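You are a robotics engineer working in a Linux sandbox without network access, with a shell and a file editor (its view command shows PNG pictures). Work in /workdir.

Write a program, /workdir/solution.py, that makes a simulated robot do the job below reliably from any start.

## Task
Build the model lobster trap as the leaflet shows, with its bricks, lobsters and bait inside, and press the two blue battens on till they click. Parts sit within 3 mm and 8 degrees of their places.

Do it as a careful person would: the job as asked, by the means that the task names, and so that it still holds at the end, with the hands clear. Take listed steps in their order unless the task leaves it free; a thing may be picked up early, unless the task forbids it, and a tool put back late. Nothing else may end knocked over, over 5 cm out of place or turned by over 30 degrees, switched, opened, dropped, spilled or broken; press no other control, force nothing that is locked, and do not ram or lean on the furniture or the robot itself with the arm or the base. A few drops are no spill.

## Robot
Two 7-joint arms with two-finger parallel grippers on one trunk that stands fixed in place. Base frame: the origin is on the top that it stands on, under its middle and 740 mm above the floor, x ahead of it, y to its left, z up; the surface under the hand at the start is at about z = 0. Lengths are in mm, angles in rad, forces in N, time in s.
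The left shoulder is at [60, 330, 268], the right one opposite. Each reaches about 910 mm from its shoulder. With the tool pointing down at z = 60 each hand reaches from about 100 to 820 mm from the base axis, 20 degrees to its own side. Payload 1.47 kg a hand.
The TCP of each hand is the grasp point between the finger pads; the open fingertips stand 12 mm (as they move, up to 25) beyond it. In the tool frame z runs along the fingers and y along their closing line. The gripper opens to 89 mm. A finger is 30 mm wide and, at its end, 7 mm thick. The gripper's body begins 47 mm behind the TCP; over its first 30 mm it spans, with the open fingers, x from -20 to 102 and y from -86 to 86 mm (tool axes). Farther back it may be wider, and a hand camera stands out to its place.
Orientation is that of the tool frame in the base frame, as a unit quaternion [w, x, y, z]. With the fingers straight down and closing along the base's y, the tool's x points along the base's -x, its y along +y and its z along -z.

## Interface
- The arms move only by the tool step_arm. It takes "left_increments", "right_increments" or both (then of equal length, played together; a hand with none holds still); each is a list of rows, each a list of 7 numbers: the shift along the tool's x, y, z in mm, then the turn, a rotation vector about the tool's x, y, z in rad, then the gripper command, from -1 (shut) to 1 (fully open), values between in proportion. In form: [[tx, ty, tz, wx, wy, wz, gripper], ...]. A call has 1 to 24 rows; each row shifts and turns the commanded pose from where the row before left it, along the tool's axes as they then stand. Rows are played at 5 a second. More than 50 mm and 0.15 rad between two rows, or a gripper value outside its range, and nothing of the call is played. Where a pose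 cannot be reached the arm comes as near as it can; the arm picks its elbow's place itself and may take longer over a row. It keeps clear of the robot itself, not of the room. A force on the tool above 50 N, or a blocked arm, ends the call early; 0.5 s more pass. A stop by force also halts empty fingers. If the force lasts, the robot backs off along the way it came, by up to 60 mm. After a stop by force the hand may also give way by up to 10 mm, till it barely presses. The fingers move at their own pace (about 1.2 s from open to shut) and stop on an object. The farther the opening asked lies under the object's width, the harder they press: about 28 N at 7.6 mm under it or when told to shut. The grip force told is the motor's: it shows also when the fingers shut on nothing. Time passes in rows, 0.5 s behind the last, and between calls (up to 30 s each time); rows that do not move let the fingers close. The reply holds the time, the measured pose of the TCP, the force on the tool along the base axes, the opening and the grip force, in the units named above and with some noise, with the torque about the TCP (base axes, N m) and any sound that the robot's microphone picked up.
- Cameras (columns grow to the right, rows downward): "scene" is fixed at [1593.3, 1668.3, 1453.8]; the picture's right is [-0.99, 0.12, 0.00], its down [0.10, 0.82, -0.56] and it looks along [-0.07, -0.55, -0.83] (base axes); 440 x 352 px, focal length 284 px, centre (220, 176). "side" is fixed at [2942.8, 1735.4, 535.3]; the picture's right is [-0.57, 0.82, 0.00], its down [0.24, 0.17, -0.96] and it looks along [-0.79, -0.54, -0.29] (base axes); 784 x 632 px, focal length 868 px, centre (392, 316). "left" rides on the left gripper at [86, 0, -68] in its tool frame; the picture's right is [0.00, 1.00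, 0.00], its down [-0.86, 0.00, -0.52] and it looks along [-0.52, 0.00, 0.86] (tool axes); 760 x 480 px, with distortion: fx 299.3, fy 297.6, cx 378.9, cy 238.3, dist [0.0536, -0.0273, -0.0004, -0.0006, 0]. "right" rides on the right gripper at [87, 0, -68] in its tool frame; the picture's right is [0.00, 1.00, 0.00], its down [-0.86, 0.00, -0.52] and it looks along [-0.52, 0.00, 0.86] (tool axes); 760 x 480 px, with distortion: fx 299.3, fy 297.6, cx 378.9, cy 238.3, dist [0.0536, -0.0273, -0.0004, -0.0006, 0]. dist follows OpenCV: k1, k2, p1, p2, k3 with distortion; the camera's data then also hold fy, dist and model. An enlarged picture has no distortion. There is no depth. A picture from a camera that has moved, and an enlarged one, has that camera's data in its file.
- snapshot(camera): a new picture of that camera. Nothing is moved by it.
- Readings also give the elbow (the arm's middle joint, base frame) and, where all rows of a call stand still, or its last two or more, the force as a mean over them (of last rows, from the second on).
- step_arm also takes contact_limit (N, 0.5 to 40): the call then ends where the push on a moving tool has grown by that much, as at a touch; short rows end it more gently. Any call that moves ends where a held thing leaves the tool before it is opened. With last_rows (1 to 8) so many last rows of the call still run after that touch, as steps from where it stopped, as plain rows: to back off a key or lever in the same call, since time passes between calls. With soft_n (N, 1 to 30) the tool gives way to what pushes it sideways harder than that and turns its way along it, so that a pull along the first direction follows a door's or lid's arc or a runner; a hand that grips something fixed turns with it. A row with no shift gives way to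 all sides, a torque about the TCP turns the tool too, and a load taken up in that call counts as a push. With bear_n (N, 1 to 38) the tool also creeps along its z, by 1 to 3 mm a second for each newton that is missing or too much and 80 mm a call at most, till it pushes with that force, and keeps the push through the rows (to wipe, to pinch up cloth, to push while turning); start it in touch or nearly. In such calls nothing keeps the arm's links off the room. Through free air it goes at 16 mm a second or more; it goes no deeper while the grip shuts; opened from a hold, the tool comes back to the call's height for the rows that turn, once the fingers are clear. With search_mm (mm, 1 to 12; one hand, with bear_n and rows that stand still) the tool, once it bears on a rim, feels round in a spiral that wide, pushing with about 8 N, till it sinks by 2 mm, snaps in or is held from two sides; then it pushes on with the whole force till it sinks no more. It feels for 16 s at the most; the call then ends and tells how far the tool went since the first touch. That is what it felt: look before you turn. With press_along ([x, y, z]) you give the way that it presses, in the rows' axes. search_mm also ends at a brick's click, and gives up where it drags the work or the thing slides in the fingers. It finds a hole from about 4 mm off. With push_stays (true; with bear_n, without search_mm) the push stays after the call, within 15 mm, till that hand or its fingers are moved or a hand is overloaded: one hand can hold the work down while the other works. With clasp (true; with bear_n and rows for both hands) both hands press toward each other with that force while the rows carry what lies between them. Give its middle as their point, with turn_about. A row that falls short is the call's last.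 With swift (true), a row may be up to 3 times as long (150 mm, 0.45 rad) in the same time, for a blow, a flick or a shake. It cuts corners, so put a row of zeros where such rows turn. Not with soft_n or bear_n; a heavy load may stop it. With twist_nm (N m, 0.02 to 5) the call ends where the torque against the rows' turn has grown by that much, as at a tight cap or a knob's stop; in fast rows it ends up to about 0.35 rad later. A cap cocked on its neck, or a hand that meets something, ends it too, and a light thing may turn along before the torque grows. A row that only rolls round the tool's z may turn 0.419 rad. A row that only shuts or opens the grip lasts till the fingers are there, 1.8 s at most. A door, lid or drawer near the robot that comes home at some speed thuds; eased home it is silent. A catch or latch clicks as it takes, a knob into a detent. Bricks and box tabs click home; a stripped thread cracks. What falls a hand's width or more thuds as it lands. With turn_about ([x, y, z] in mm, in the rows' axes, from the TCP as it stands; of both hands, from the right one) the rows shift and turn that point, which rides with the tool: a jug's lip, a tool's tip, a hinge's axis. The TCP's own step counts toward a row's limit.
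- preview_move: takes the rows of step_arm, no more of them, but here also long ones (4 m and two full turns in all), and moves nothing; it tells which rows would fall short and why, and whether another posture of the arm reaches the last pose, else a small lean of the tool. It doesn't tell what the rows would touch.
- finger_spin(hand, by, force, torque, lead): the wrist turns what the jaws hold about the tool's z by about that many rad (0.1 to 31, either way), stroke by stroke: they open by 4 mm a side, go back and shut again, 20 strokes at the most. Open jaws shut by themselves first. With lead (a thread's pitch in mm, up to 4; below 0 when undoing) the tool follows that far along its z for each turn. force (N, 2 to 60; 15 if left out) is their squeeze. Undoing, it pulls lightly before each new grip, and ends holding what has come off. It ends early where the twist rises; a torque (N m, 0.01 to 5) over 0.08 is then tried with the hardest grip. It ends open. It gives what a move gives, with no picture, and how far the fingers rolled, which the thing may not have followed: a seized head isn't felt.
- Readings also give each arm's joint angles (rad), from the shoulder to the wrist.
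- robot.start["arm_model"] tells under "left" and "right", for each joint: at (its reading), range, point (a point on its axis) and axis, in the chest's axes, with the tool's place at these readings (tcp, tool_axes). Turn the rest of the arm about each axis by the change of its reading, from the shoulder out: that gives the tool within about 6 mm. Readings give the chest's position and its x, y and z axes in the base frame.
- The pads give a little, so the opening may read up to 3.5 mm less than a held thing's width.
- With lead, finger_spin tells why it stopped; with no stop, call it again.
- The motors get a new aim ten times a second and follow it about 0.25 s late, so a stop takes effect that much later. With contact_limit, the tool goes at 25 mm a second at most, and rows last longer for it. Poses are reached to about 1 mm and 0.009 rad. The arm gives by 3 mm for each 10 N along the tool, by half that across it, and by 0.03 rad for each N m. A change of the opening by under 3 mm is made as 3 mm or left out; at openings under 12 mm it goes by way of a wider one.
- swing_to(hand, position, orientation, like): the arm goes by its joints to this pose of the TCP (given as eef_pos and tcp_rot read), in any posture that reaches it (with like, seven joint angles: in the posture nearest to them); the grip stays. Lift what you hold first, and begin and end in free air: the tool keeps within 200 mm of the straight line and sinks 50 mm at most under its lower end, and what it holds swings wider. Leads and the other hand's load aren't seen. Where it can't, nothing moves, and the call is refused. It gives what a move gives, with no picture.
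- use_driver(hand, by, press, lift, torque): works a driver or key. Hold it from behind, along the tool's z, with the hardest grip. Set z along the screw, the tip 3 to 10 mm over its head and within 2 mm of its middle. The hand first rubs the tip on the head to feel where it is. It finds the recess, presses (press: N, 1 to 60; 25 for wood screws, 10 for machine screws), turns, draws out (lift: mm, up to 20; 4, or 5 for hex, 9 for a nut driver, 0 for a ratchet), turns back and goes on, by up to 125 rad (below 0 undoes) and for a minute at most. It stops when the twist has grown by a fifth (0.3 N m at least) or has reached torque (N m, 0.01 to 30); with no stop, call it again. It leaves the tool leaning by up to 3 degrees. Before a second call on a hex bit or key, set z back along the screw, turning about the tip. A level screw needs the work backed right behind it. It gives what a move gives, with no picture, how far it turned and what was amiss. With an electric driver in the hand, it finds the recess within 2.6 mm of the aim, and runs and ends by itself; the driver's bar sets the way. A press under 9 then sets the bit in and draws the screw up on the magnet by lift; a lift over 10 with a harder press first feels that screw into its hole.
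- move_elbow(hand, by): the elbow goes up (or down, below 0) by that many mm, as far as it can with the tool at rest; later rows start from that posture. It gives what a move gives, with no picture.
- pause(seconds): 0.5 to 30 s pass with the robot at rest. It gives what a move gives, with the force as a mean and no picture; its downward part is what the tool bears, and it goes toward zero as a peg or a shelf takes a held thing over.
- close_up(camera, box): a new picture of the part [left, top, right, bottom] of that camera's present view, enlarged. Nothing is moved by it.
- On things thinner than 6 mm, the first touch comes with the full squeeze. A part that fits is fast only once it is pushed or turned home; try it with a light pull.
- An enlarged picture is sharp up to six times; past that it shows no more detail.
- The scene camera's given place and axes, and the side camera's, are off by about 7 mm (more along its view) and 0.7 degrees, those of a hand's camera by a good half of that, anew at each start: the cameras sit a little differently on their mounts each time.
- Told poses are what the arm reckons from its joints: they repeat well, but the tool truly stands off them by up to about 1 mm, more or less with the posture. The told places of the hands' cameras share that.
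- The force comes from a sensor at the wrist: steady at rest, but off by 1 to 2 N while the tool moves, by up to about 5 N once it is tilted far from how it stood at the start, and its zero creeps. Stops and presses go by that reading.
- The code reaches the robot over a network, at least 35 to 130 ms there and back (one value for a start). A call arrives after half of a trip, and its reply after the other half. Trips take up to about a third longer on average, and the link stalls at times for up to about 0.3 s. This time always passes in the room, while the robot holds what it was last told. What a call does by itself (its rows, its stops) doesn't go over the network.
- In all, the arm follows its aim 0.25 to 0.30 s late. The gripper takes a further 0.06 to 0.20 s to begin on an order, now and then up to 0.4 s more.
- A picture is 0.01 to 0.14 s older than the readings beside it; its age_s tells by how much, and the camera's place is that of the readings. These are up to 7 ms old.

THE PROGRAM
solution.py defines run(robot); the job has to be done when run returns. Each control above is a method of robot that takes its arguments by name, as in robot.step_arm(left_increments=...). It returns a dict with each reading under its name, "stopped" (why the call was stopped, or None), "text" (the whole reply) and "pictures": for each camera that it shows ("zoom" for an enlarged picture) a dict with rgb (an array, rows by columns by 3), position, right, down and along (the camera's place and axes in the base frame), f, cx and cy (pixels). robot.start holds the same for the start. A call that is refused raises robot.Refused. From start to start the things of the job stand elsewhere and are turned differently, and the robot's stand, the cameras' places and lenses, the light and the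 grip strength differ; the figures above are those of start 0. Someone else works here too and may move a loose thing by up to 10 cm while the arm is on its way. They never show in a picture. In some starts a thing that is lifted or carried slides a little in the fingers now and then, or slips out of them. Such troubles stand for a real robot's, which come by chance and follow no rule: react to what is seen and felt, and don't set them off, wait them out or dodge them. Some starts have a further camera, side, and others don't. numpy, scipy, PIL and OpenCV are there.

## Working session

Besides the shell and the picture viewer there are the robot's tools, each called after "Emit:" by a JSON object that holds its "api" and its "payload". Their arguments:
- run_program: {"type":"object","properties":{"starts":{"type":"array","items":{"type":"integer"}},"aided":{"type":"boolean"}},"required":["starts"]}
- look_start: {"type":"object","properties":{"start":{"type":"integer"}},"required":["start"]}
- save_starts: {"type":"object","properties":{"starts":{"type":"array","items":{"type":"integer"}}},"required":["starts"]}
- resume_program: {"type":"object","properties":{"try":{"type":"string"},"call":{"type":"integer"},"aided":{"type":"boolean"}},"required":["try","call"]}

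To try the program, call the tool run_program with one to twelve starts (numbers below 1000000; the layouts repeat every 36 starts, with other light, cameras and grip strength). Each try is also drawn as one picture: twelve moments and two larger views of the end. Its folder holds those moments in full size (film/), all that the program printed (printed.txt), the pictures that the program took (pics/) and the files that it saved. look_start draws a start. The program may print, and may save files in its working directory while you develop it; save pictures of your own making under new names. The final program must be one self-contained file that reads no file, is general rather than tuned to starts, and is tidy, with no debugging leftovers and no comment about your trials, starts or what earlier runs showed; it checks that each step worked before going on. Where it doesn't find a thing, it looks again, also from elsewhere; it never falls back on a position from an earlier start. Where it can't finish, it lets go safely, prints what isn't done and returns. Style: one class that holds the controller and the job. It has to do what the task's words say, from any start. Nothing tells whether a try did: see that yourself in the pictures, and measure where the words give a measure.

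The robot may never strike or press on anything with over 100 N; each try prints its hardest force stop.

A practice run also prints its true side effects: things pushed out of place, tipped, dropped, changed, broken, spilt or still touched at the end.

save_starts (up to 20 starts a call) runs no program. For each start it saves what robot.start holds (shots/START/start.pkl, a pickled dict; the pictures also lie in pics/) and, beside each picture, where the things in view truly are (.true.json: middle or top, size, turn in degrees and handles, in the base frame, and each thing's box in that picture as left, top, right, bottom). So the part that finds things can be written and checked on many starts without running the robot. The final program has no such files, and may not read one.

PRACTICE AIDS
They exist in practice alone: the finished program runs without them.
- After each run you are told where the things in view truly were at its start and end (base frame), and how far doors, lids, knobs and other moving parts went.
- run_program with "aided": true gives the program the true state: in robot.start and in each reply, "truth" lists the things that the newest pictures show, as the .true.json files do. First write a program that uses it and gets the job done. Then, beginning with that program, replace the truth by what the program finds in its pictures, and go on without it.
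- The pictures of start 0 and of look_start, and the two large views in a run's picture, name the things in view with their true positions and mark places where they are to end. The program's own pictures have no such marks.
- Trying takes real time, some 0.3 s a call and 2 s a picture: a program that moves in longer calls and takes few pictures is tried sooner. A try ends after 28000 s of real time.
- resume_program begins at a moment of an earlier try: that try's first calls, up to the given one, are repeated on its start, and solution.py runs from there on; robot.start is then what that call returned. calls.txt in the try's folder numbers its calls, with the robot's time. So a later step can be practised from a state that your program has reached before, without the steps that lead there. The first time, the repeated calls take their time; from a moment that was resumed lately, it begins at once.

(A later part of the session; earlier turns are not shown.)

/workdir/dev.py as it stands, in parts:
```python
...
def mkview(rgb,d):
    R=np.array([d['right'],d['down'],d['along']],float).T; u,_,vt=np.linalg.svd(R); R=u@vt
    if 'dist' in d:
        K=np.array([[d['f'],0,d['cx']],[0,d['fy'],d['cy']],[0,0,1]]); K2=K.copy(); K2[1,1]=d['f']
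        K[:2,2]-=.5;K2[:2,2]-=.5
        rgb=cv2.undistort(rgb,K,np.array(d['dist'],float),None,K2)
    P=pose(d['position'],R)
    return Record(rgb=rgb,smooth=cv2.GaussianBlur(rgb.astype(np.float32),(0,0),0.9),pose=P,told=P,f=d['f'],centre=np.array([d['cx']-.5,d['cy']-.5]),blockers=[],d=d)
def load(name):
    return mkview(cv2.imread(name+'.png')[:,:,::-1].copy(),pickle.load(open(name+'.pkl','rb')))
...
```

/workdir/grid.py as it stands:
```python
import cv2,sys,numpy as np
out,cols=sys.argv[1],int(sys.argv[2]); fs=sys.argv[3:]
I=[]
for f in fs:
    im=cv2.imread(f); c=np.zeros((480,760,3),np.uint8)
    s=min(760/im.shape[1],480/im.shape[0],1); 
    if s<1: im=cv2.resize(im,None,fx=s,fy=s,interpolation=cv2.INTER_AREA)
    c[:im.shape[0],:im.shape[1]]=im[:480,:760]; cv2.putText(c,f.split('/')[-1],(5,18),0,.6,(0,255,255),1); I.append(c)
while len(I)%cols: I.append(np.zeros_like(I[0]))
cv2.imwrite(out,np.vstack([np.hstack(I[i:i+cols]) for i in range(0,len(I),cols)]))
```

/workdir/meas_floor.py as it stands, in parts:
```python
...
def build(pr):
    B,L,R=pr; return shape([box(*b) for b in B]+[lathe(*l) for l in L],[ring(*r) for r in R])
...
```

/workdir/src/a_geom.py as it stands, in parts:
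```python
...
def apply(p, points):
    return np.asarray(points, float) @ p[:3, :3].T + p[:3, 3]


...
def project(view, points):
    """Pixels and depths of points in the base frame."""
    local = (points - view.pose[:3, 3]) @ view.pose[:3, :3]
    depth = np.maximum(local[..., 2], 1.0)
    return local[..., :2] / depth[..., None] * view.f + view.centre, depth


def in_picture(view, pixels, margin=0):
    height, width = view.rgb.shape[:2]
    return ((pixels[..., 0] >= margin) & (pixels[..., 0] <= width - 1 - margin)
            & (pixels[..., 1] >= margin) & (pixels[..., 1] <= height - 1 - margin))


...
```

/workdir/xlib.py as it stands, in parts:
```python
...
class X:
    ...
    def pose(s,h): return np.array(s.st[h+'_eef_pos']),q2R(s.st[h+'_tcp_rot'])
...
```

Emit:
{"api": "run_program", "payload": {"starts": [0]}}

```text
start 0: the program ran to its end; ended at 129 s after 83 calls; force stops 0; side effects: none; picture: runs/008_start0/film.png
truly, at the start (base frame, mm): trap floor middle [495.0, 69.0, 23.0], turned 166.0 degrees; side panel middle [433.0, -234.0, 52.0], turned 90.0 degrees; side panel middle [383.0, -234.0, 52.0], turned 90.0 degrees; top lath middle [629.0, -233.0, 30.0], turned 90.0 degrees; top lath middle [583.0, -234.0, 30.0], turned 90.0 degrees; top lath middle [537.0, -234.0, 30.0], turned 90.0 degrees; top lath middle [491.0, -234.0, 30.0], turned 90.0 degrees; end frame middle [435.0, 265.0, 61.0], turned 90.0 degrees; end frame middle [435.0, 355.0, 61.0], turned 90.0 degrees; net frame middle [435.0, 310.0, 53.0], turned 90.0 degrees; ballast brick middle [560.0, 270.0, 27.0], turned 90.0 degrees; toy lobster middle [635.0, 290.0, 21.0], turned 90.0 degrees; ballast brick middle [560.0, 355.0, 27.0], turned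 90.0 degrees; toy lobster middle [635.0, 400.0, 21.0], turned 90.0 degrees; bait bead middle [565.0, 425.0, 32.0], turned 90.0 degrees; model buoy middle [584.0, 575.0, 15.0], turned 179.0 degrees
truly, at the end (base frame, mm): trap floor middle [495.0, 69.0, 23.0], turned 166.0 degrees; side panel middle [433.0, -234.0, 52.0], turned 90.0 degrees; side panel middle [383.0, -234.0, 52.0], turned 90.0 degrees; top lath middle [629.0, -233.0, 30.0], turned 90.0 degrees; top lath middle [583.0, -234.0, 30.0], turned 90.0 degrees; top lath middle [537.0, -234.0, 30.0], turned 90.0 degrees; top lath middle [491.0, -234.0, 30.0], turned 90.0 degrees; end frame middle [435.0, 265.0, 61.0], turned 90.0 degrees; end frame middle [435.0, 355.0, 61.0], turned 90.0 degrees; net frame middle [435.0, 310.0, 53.0], turned 91.0 degrees; ballast brick middle [560.0, 271.0, 27.0], turned 90.0 degrees; toy lobster middle [635.0, 291.0, 21.0], turned 90.0 degrees; ballast brick middle [560.0, 356.0, 27.0], turned 90.0 degrees; toy lobster middle [635.0, 404.0, 28.0], turned 90.0 degrees; bait bead middle [565.0, 426.0, 32.0], turned 90.0 degrees; model buoy middle [584.0, 575.0, 15.0], turned 179.0 degrees
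1, 0.1, -0.7] t 100.5 dt 3.3 None 16.0 []
64 go left [435 355 110] err [ 0.1 -0.2  0.9] [-0.006 -0.     0.008] q [-0.37, -0.127, 0.305, 2.546, 0.065, 0.717, -0.11] F [-0.6, 0.0, 1.6] t 103.0 dt 7.2 None 16.0 []
65 grip -0.2 35.2 0.1 [435.1, 354.5, 109.8] [0.2, 0.1, 0.2]
66 go left [435 355 220] err [-0.9  0.   0.2] [-0.004 -0.002 -0.   ] q [-0.353, -0.321, 0.262, 2.379, 0.098, 1.075, -0.15] F [-0.1, -0.1, -0.3] t 105.5 dt 1.3 None 35.2 []
67 grip -0.2 35.2 0.2 [434.4, 355.0, 220.0] [-0.1, -0.2, -0.2]
68 go left [435 310 220] err [-0.6 -0.4  0.2] [-0.004 -0.    -0.   ] q [-0.346, -0.332, 0.367, 2.377, 0.136, 1.079, -0.063] F [0.0, 0.1, -0.3] t 107.4 dt 1.1 None 35.2 []
69 go left [435 310 125] err [-1.1 -0.2 -0.7] [-0.006  0.002 -0.002] q [-0.344, -0.168, 0.396, 2.534, 0.099, 0.768, -0.026] F [-0.1, 0.4, -0.2] t 108.9 dt 1.4 None 35.2 []
70 go left [435 310 110] err [ 0.3 -0.2 -0.3] [-0.006 -0.    -0.   ] q [-0.346, -0.129, 0.4, 2.548, 0.086, 0.716, -0.014] F [0.1, 0.0, -0.2] t 110.3 dt 1.7 None 35.2 []
71 grip -1 16.0 28.2 [435.3, 309.8, 109.8] [-0.1, -0.1, -0.3]
72 go left [435 310 135] err [ 0.3 -0.5  0.1] [-0.006 -0.    -0.002] q [-0.337, -0.188, 0.387, 2.519, 0.106, 0.801, -0.031] F [0.1, 0.1, -0.6] t 113.4 dt 5.9 None 16.0 []
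73 go left [435 310 240] err [-0.1  0.1  0.1] [-0.006  0.002 -0.   ] q [-0.321, -0.344, 0.337, 2.332, 0.127, 1.14, -0.058] F [-0.1, 0.2, -1.0] t 114.8 dt 3.3 None 16.0 []
74 go left [520 250 260] err [ 0.7 -0.4 -0.1] [-0.006  0.002 -0.002] q [-0.284, -0.03, 0.449, 1.979, 0.019, 1.19, 0.155] F [0.0, -0.3, -1.1] t 116.1 dt 3.4 None 16.0 []
77 go left [520 250 260] err [0.1 0.2 0.1] [-0.006 -0.003  0.006] q [-0.284, -0.035, 0.447, 1.984, 0.021, 1.185, 1.731] F [-0.2, 0.1, -0.6] t 119.4 dt 7.5 None 16.0 []
79 go left [435 310 240] err [-0.4 -0.5 -0.6] [-0.002 -0.002  0.006] q [-0.243, -0.339, 0.267, 2.337, 0.099, 1.133, -0.026] F [0.0, 0.1, -0.6] t 122.6 dt 8.2 None 16.0 []
80 go left [435 310 135] err [-0.8 -0.6 -0.8] [-0.002 -0.002  0.008] q [-0.237, -0.187, 0.291, 2.525, 0.077, 0.794, 0.002] F [0.1, 0.4, -0.8] t 124.2 dt 4.4 None 16.0 []
81 go left [435 310 110] err [ 0.1 -0.2 -0.3] [-0.002 -0.     0.008] q [-0.241, -0.124, 0.295, 2.548, 0.058, 0.714, 0.016] F [0.4, 0.2, 0.4] t 126.7 dt 7.7 None 16.0 []
82 grip -0.2 35.5 0.1 [435.1, 309.8, 109.6] [0.2, 0.0, -0.3]
83 go left [435 310 220] err [-0.4 -0.2 -0.6] [-0.002 -0.002  0.008] q [-0.225, -0.318, 0.258, 2.381, 0.093, 1.07, -0.017] F [0.2, 0.4, -0.5] t 129.2 dt 1.4 None 35.5 []
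```

```bash
cd /workdir/runs/008_start0; sed -n 1,48p printed.txt | cut -c1-260;  python3 ../../grid.py ../../v/a.png 2 g0.png g1.png g2.png g3.png topz.png lobown.png; python3 ../../grid.py ../../v/b.png 2 loba.png lobb.png enda.png neta.png endown.png beada.png
```

```text
1 go left [500 400 300] err [ 0.4  0.3 -0.6] [-0.     0.003 -0.   ] q [-0.463, -0.115, 0.286, 1.957, 0.033, 1.3, 1.384] F [-0.5, 0.3, -0.1] t 3.1 dt 2.7 None 88.8 []
2 go right [500.  -38.8 417. ] err [ 0.2 -0.6  0.1] [ 0.     0.006 -0.001] q [0.267, -0.014, 0.105, 1.649, 0.524, 1.328, -1.278] F [0.0, 0.5, 0.0] t 6.1 dt 2.8 None 88.8 []
5 go right [ 520 -200  330] err [-0.5 -0.3 -0.3] [ 0.004 -0.004 -0.004] q [0.159, -0.01, 0.113, 1.763, 0.005, 1.384, 0.101] F [-0.2, -0.3, 0.5] t 9.2 dt 2.9 None 88.8 []
6 go right [ 520 -200  330] err [-0.7 -0.2 -0.4] [ 0.001  0.004 -0.003] q [0.155, -0.003, 0.119, 1.752, 0.002, 1.395, 1.674] F [-0.3, -0.5, 0.1] t 12.3 dt 2.9 None 88.8 []
7 go right [ 520 -200  330] err [-0.7 -0.2 -0.5] [0.001 0.004 0.003] q [0.155, -0.003, 0.119, 1.752, 0.003, 1.395, 1.843] F [0.0, -0.5, 0.2] t 13.4 dt 1.5 None 88.8 []
8 go right [520.  -46.2 349.6] err [0.4 0.2 0.4] [0.    0.003 0.001] q [0.168, -0.003, 0.12, 1.887, 0.815, 1.15, 1.552] F [0.3, 1.7, 0.1] t 15.3 dt 1.9 None 88.8 []
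9 go left [520 250 200] err [-0.5 -0.2 -0.1] [-0.     0.003  0.001] q [-0.29, 0.023, 0.466, 2.1, -0.012, 1.025, 1.754] F [-0.1, 0.4, -0.2] t 17.1 dt 1.8 None 88.8 []
11 grip -0.5 22.4 0.0 [519.5, 250.3, 199.9] [-0.1, 0.5, -0.3]
13 go left [520 250 200] err [ 0.  -0.2 -0.2] [-0.002 -0.004 -0.004] q [-0.283, 0.021, 0.457, 2.105, -0.009, 1.016, 0.176] F [0.1, 0.4, -0.3] t 22.3 dt 2.7 None 22.4 []
16 grip 0 44.5 0.2 [519.9, 249.8, 199.8] [0.2, 0.4, -0.4]
17 go left [635 400 220] err [ 0.  -0.8  0.2] [-0.004 -0.001  0.003] q [-0.33, 0.384, 0.255, 1.574, -0.096, 1.194, 1.515] F [0.2, 0.5, 0.1] t 26.8 dt 3.2 None 44.5 []
18 go left [635 400  60] err [-0.3  0.2 -0.4] [-0.004 -0.001  0.001] q [-0.323, 0.579, 0.229, 1.763, -0.166, 0.817, 1.557] F [-0.2, 0.4, -0.2] t 28.9 dt 2.4 None 44.5 []
19 go left [635 400  45] err [ 0.   0.  -0.2] [-0.004 -0.001  0.001] q [-0.316, 0.606, 0.22, 1.768, -0.171, 0.784, 1.56] F [0.2, 0.2, 0.1] t 30.2 dt 1.3 None 44.5 []
20 grip -1 18.9 28.1 [634.8, 397.3, 44.9] [-0.1, -2.5, 0.4]
21 go left [635 400  70] err [-0.7 -0.1  0.1] [-0.004 -0.001  0.003] q [-0.319, 0.56, 0.225, 1.763, -0.155, 0.836, 1.55] F [0.0, 0.1, -0.4] t 33.3 dt 8.1 None 18.9 []
22 go left [635 400 240] err [-0.6 -0.2  0.7] [-0.004 -0.001 -0.   ] q [-0.311, 0.37, 0.23, 1.532, -0.084, 1.246, 1.504] F [0.1, 0.1, -0.1] t 35.1 dt 4.0 None 18.9 []
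23 go left [520 250 260] err [-0.5  0.1  0.3] [-0.006  0.002 -0.002] q [-0.262, -0.033, 0.426, 1.981, 0.019, 1.192, 0.155] F [0.0, 0.2, -0.6] t 38.2 dt 6.8 None 18.9 []
26 go left [520 250 260] err [-0.2 -0.1 -0.2] [-0.006 -0.    -0.   ] q [-0.264, -0.033, 0.428, 1.983, 0.019, 1.189, 1.728] F [-0.1, 0.0, -0.6] t 41.5 dt 6.8 None 18.9 []
28 go left [635 400 240] err [ 0.   1.  -0.6] [-0.003 -0.    -0.   ] q [-0.436, 0.389, 0.387, 1.529, -0.148, 1.253, 1.541] F [-0.1, 0.4, -0.6] t 43.4 dt 3.7 None 18.9 []
29 go left [635 400  70] err [ 0.1 -0.1  0.4] [ 0.    -0.003 -0.003] q [-0.415, 0.576, 0.342, 1.758, -0.246, 0.846, 1.607] F [-0.5, -0.1, -0.2] t 45.5 dt 4.8 None 18.9 []
30 go left [635 400  45] err [-0.1 -0.1  8.5] [ 0.     0.    -0.003] q [-0.405, 0.606, 0.326, 1.763, -0.253, 0.813, 1.611] F [-0.1, 0.1, -0.4] t 47.9 dt 8.6 stopped in row 9 (left hand): the force on the tool changed by as much as was asked; the commanded pose
31 grip 0 44.8 0.1 [634.9, 399.9, 53.5] [0.0, 0.1, -0.6]
32 go left [635 400 220] err [-0.5 -0.2 -0.3] [0. 0. 0.] q [-0.408, 0.393, 0.349, 1.576, -0.141, 1.197, 1.538] F [0.0, 0.5, -0.4] t 51.0 dt 1.7 None 44.8 []
33 grip 0.1 48.8 0.0 [634.6, 400.3, 220.4] [-0.2, 0.0, -0.3]
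34 go left [565 425 220] err [ 0.9 -0.1  0.1] [0.    0.    0.006] q [-0.494, 0.164, 0.33, 1.873, -0.059, 1.114, 1.433] F [-0.1, 0.0, 0.1] t 54.4 dt 2.0 None 48.8 []
35 go left [565 425  65] err [-0.5  0.2  0.4] [0.    0.    0.006] q [-0.496, 0.393, 0.323, 2.056, -0.183, 0.719, 1.518] F [-0.1, 0.3, 0.0] t 57.3 dt 2.6 None 48.8 []
36 go left [565 425  50] err [-0.3  0.   0.9] [-0.001 -0.001  0.006] q [-0.487, 0.422, 0.311, 2.061, -0.197, 0.686, 1.527] F [-0.1, 0.4, 0.0] t 58.5 dt 1.7 None 48.8 []
37 grip -1 24.0 27.6 [564.5, 424.9, 50.8] [-0.2, 0.3, 0.1]
38 go left [565 425  75] err [-0.1 -0.2  0.8] [0.    0.    0.006] q [-0.492, 0.372, 0.321, 2.051, -0.169, 0.744, 1.508] F [0.1, 0.3, 0.0] t 61.7 dt 4.5 None 24.0 []
39 go left [565 425 240] err [-0.1  0.2  0.7] [-0.001  0.001  0.006] q [-0.497, 0.148, 0.332, 1.834, -0.051, 1.171, 1.428] F [-0.1, 0.5, 0.2] t 63.4 dt 3.0 None 24.0 []
40 go left [520 250 260] err [-0.2 -0.7  1.8] [ 0.    -0.004 -0.   ] q [-0.326, -0.037, 0.494, 1.981, 0.017, 1.189, 0.159] F [0.0, 0.0, -0.4] t 66.5 dt 6.1 None 24.0 []
43 go left [520 250 260] err [0.3 0.2 1.7] [-0.006 -0.003 -0.   ] q [-0.328, -0.037, 0.489, 1.979, 0.023, 1.19, 1.724] F [-0.1, 0.3, -0.2] t 69.8 dt 6.6 None 24.0 []
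45 go left [565 425 240] err [-0.1  0.6  1.2] [-0.003 -0.003  0.003] q [-0.6, 0.15, 0.44, 1.838, -0.065, 1.166, 1.435] F [-0.6, 0.3, -0.4] t 71.6 dt 3.1 None 24.0 []
46 go left [565 425  75] err [-0.7 -0.4  0. ] [-0.003 -0.003  0.003] q [-0.532, 0.374, 0.361, 2.056, -0.188, 0.74, 1.52] F [-0.2, 0.2, -0.4] t 73.7 dt 3.9 None 24.0 []
47 go left [565 425  50] err [-0.2  0.   0.9] [-0.003 -0.003  0.003] q [-0.55, 0.431, 0.375, 2.061, -0.237, 0.688, 1.553] F [-0.2, 0.0, -0.4] t 76.1 dt 4.7 None 24.0 []
48 grip 0.1 48.8 0.1 [564.9, 425.2, 50.9] [-0.2, -0.1, -0.3]
49 go left [565 425 220] err [-0.6 -0.3  0.5] [-0.001  0.001  0.003] q [-0.569, 0.164, 0.41, 1.878, -0.072, 1.115, 1.442] F [-0.1, 0.2, -0.3] t 79.2 dt 1.8 None 48.8 []
50 grip -0.2 36.0 0.0 [564.9, 424.4, 220.9] [0.0, 0.2, -0.3]
51 go left [435 355 220] err [-0.3  0.3  0.6] [-0.002 -0.006  0.004] q [-0.487, -0.335, 0.386, 2.377, 0.143, 1.075, -0.185] F [0.3, 0.3, -0.3] t 83.6 dt 2.7 None 36.0 []
52 go left [435 355 125] err [-0.2 -0.6  0.3] [-0.004  0.002  0.006] q [-0.483, -0.169, 0.417, 2.531, 0.101, 0.77, -0.14] F [-0.2, 0.0, -0.4] t 85.0 dt 1.7 None 36.0 []
53 go left [435 355 110] err [ 0.1 -0.7  0.6] [-0.004 -0.     0.006] q [-0.485, -0.133, 0.422, 2.546, 0.087, 0.717, -0.127] F [0.1, -0.1, 0.2] t 86.3 dt 1.3 None 36.0 []
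54 grip -1 16.0 27.6 [435.1, 354.3, 110.7] [-0.1, -0.2, 0.2]
55 go left [435 355 135] err [0.  0.5 0.9] [-0.004 -0.002  0.006] q [-0.476, -0.192, 0.407, 2.519, 0.11, 0.803, -0.147] F [-0.3, -0.1, -0.7] t 89.7 dt 5.2 None 16.0 []
56 go left [435 355 240] err [ 0.1 -0.2  0.9] [-0.004  0.002  0.006] q [-0.496, -0.349, 0.386, 2.328, 0.145, 1.145, -0.187] F [-0.2, 0.3, -0.7] t 90.9 dt 2.8 None 16.0 []
57 go left [520 250 260] err [ 0.4 -0.2  0.8] [-0.004 -0.     0.006] q [-0.414, -0.033, 0.578, 1.979, 0.023, 1.19, 0.161] F [-0.2, 0.2, -0.9] t 92.4 dt 2.9 None 16.0 []
60 go left [520 250 260] err [ 0.3 -0.3  0.6] [-0.003 -0.     0.003] q [-0.407, -0.031, 0.571, 1.977, 0.023, 1.19, 1.728] F [0.1, -0.4, -1.0] t 95.7 dt 5.2 None 16.0 []
62 go left [435 355 240] err [-0.2 -0.5  0.3] [-0.006 -0.     0.006] q [-0.377, -0.337, 0.279, 2.33, 0.105, 1.138, -0.15] F [0.0, 0.2, -0.6] t 98.8 dt 6.3 None 16.0 []
63 go left [435 355 135] err [-0.3 -0.6  0.1] [-0.006 -0.     0.008] q [-0.37, -0.185, 0.3, 2.52, 0.084, 0.801, -0.122] F [0.1, 0.1, -0.7] t 100.5 dt 3.3 None 16.0 []
```

View /workdir/v/a.png

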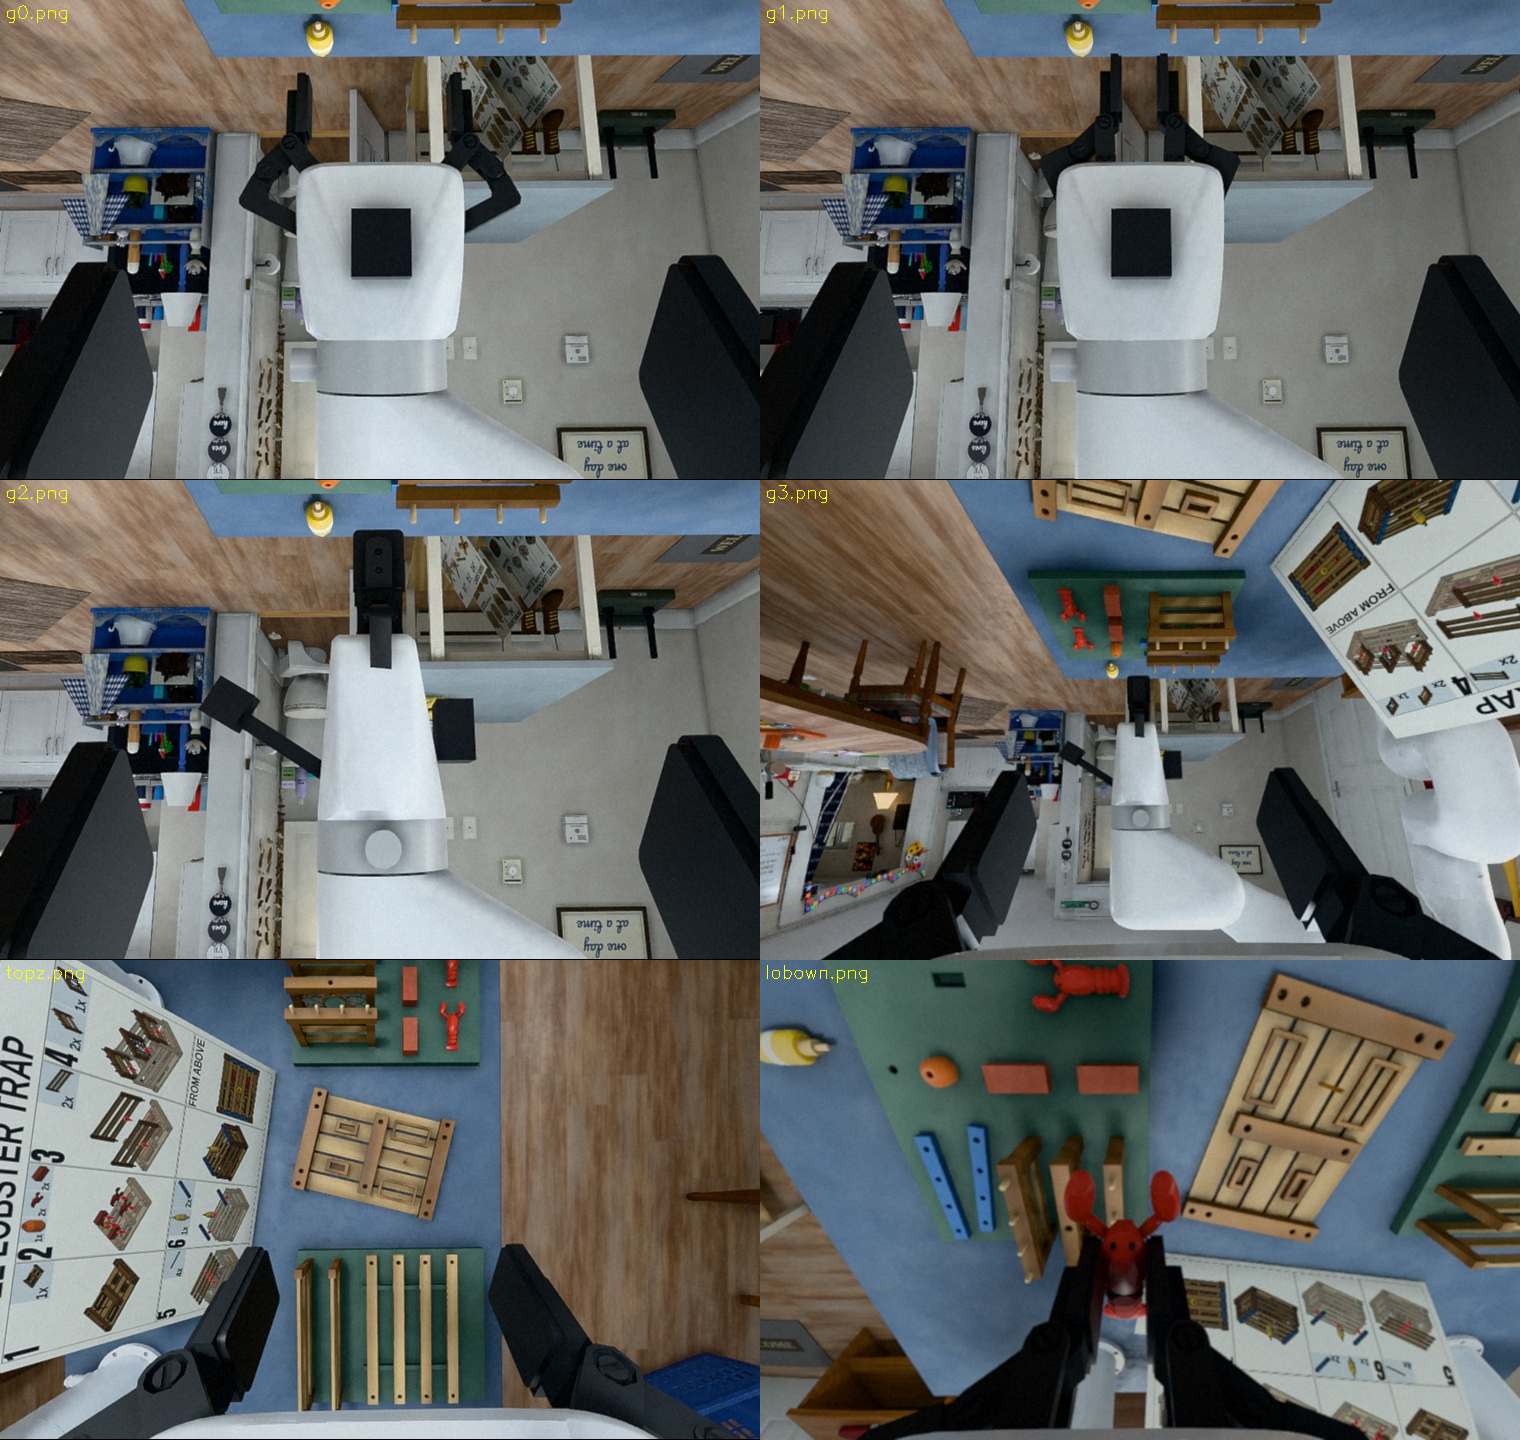

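View /workdir/v/b.png

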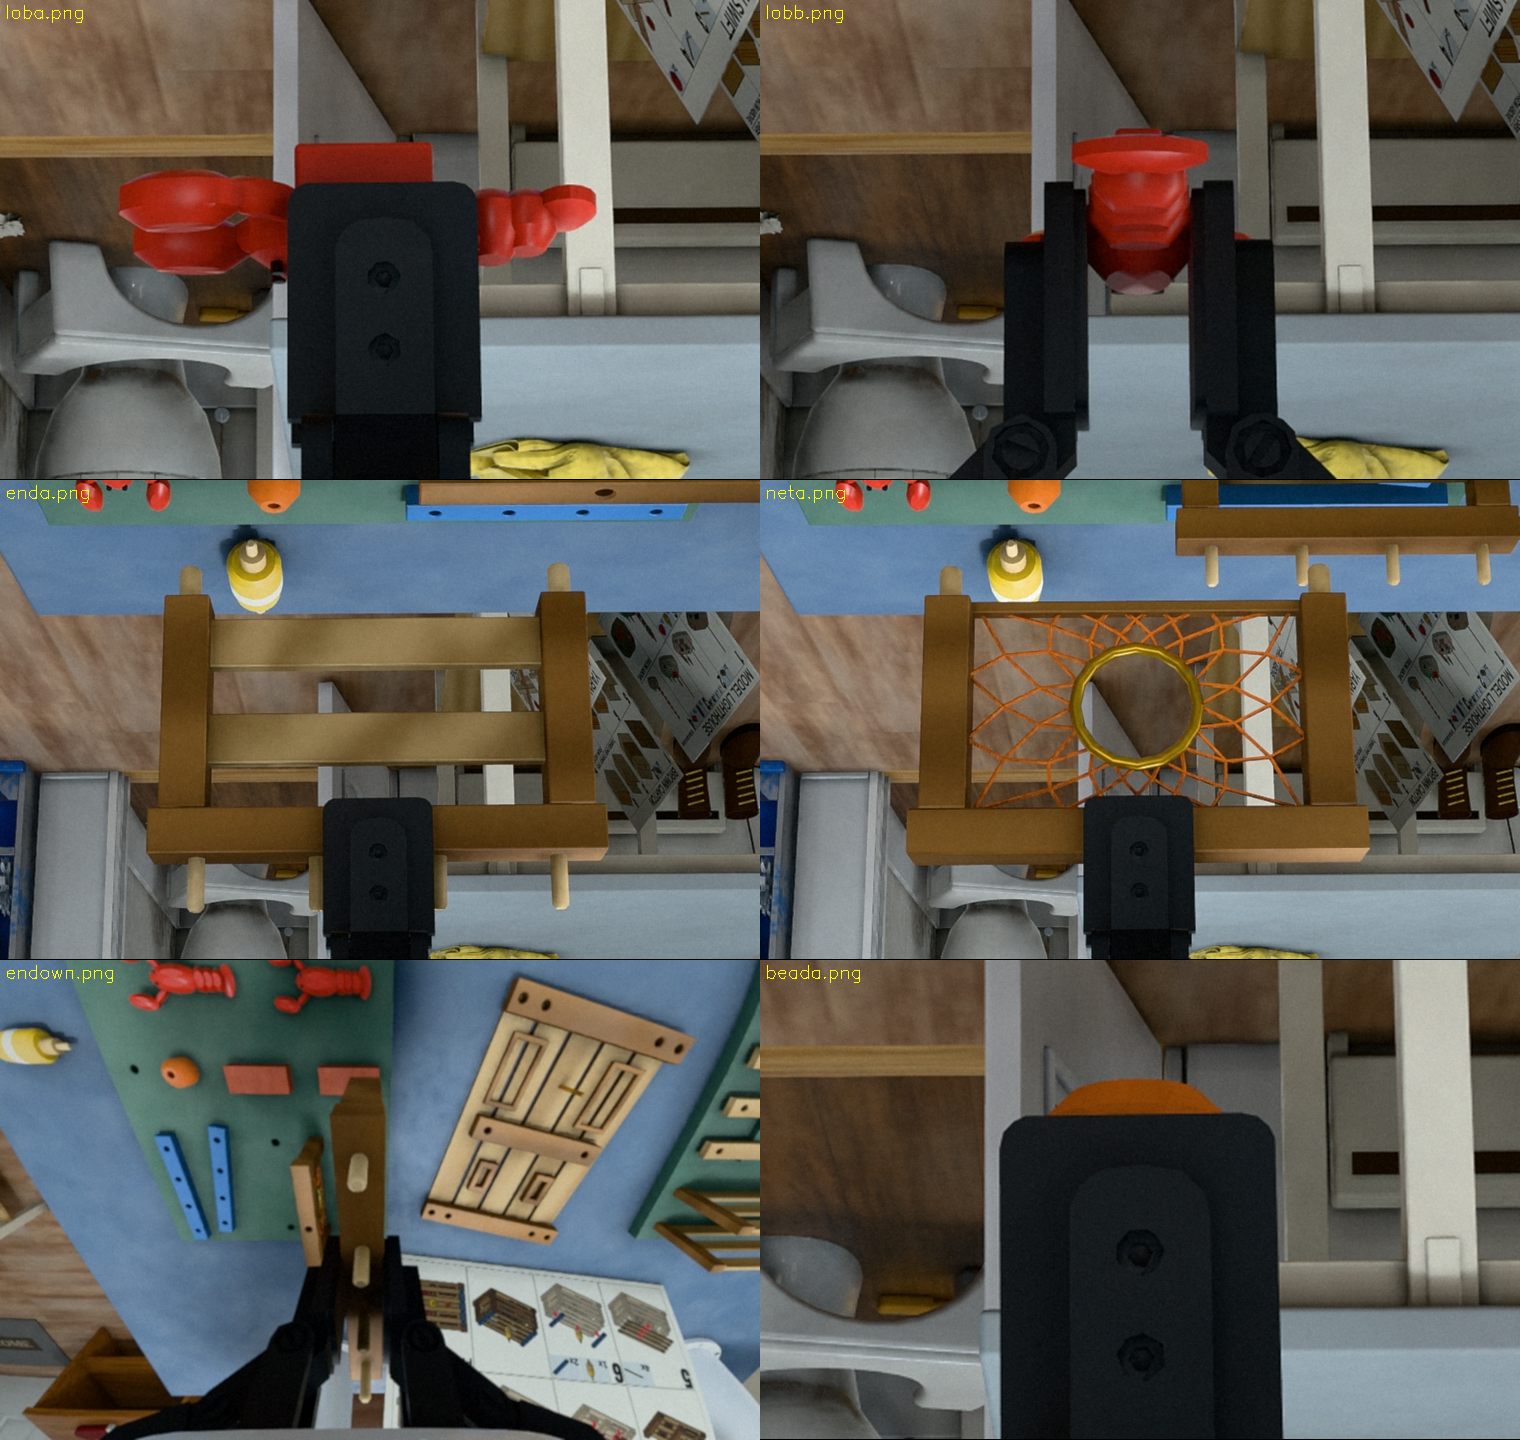

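```bash
cd /workdir
cat > colstat.py <<'E'
from dev import *
import collections
S=collections.defaultdict(list)
for s in range(36):
    st=pickle.load(open(f'shots/{s}/start.pkl','rb'))
    for c in('left','right'):
        v=mkview(st['pictures'][c]['rgb'],st['pictures'][c]); T=json.load(open(f'shots/{s}/pics/000_{c}.true.json'))['things']
        def add(n,p):
            px,_=project(v,np.array(p,float))
            if in_picture(v,px,8) and px[1]<285: S[n].append(np.r_[v.smooth[int(px[1]+.5),int(px[0]+.5)],s])
        for t in T:
            n=t['name'];cc=np.array(t['centre']); W=pose(cc*[1,1,0],yaw=np.radians(t['yaw']))
            if n in('ballast brick','toy lobster','model buoy') and c=='left': add(n,cc)
            if n=='bait bead' and c=='left': add(n,cc-[0,0,6])
            if n=='top lath' and c=='right': add(n,cc+[0,0,4])
            if n=='trap floor': add('plank',apply(W,[50,0,5])); add('beam',apply(W,[0,0,20])); add('table',apply(W,[0,-110,0]))
            if n=='net frame' and c=='left': add('frametop',apply(W,[0,-35,100])); add('tray',apply(W,[-50,-200,18])*1 if 0 else apply(W,[165,-195,18]))
for n,a in S.items():
    a=np.array(a); la=np.log((a[:,0]+6)/(a[:,1]+6)); lb=np.log((a[:,2]+6)/(a[:,1]+6))
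    q=[1,10,50,90,99]; print('%-14s n=%d G'%(n,len(a)),np.percentile(a[:,1],q).round(),'a',np.percentile(la,q),'b',np.percentile(lb,q))
E
python3 colstat.py
```

```text
plank          n=67 G [153. 165. 192. 213. 231.] a [0.09 0.13 0.18 0.23 0.28] b [-0.44 -0.4  -0.33 -0.28 -0.25]
beam           n=68 G [102. 114. 142. 168. 189.] a [0.2  0.24 0.3  0.36 0.42] b [-0.61 -0.51 -0.42 -0.32 -0.21]
table          n=55 G [ 92. 123. 150. 175. 202.] a [-0.26 -0.23 -0.18 -0.1   0.07] b [-0.06  0.1   0.16  0.21  0.24]
frametop       n=31 G [ 91.  94. 142. 178. 181.] a [0.23 0.26 0.3  0.38 0.41] b [-0.82 -0.69 -0.45 -0.38 -0.33]
tray           n=12 G [107. 110. 126. 154. 244.] a [-0.34 -0.31 -0.25 -0.14 -0.01] b [-0.26 -0.21 -0.14 -0.08 -0.03]
ballast brick  n=55 G [ 63.  84. 110. 136. 182.] a [0.14 0.48 0.64 0.71 0.76] b [-0.59 -0.46 -0.33 -0.24 -0.2 ]
toy lobster    n=24 G [ 41.  46.  62. 102. 117.] a [0.66 0.75 1.04 1.21 1.24] b [-0.64 -0.55 -0.4  -0.12 -0.07]
bait bead      n=31 G [ 78.  92. 121. 146. 184.] a [0.31 0.52 0.61 0.68 0.73] b [-1.69 -1.44 -0.93 -0.43 -0.16]
model buoy     n=24 G [149. 173. 207. 235. 255.] a [-0.    0.07  0.15  0.19  0.2 ] b [-2.09 -1.79 -0.64 -0.23 -0.02]
top lath       n=104 G [128. 150. 184. 218. 237.] a [0.07 0.13 0.17 0.22 0.3 ] b [-0.5  -0.41 -0.35 -0.28 -0.19]
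```

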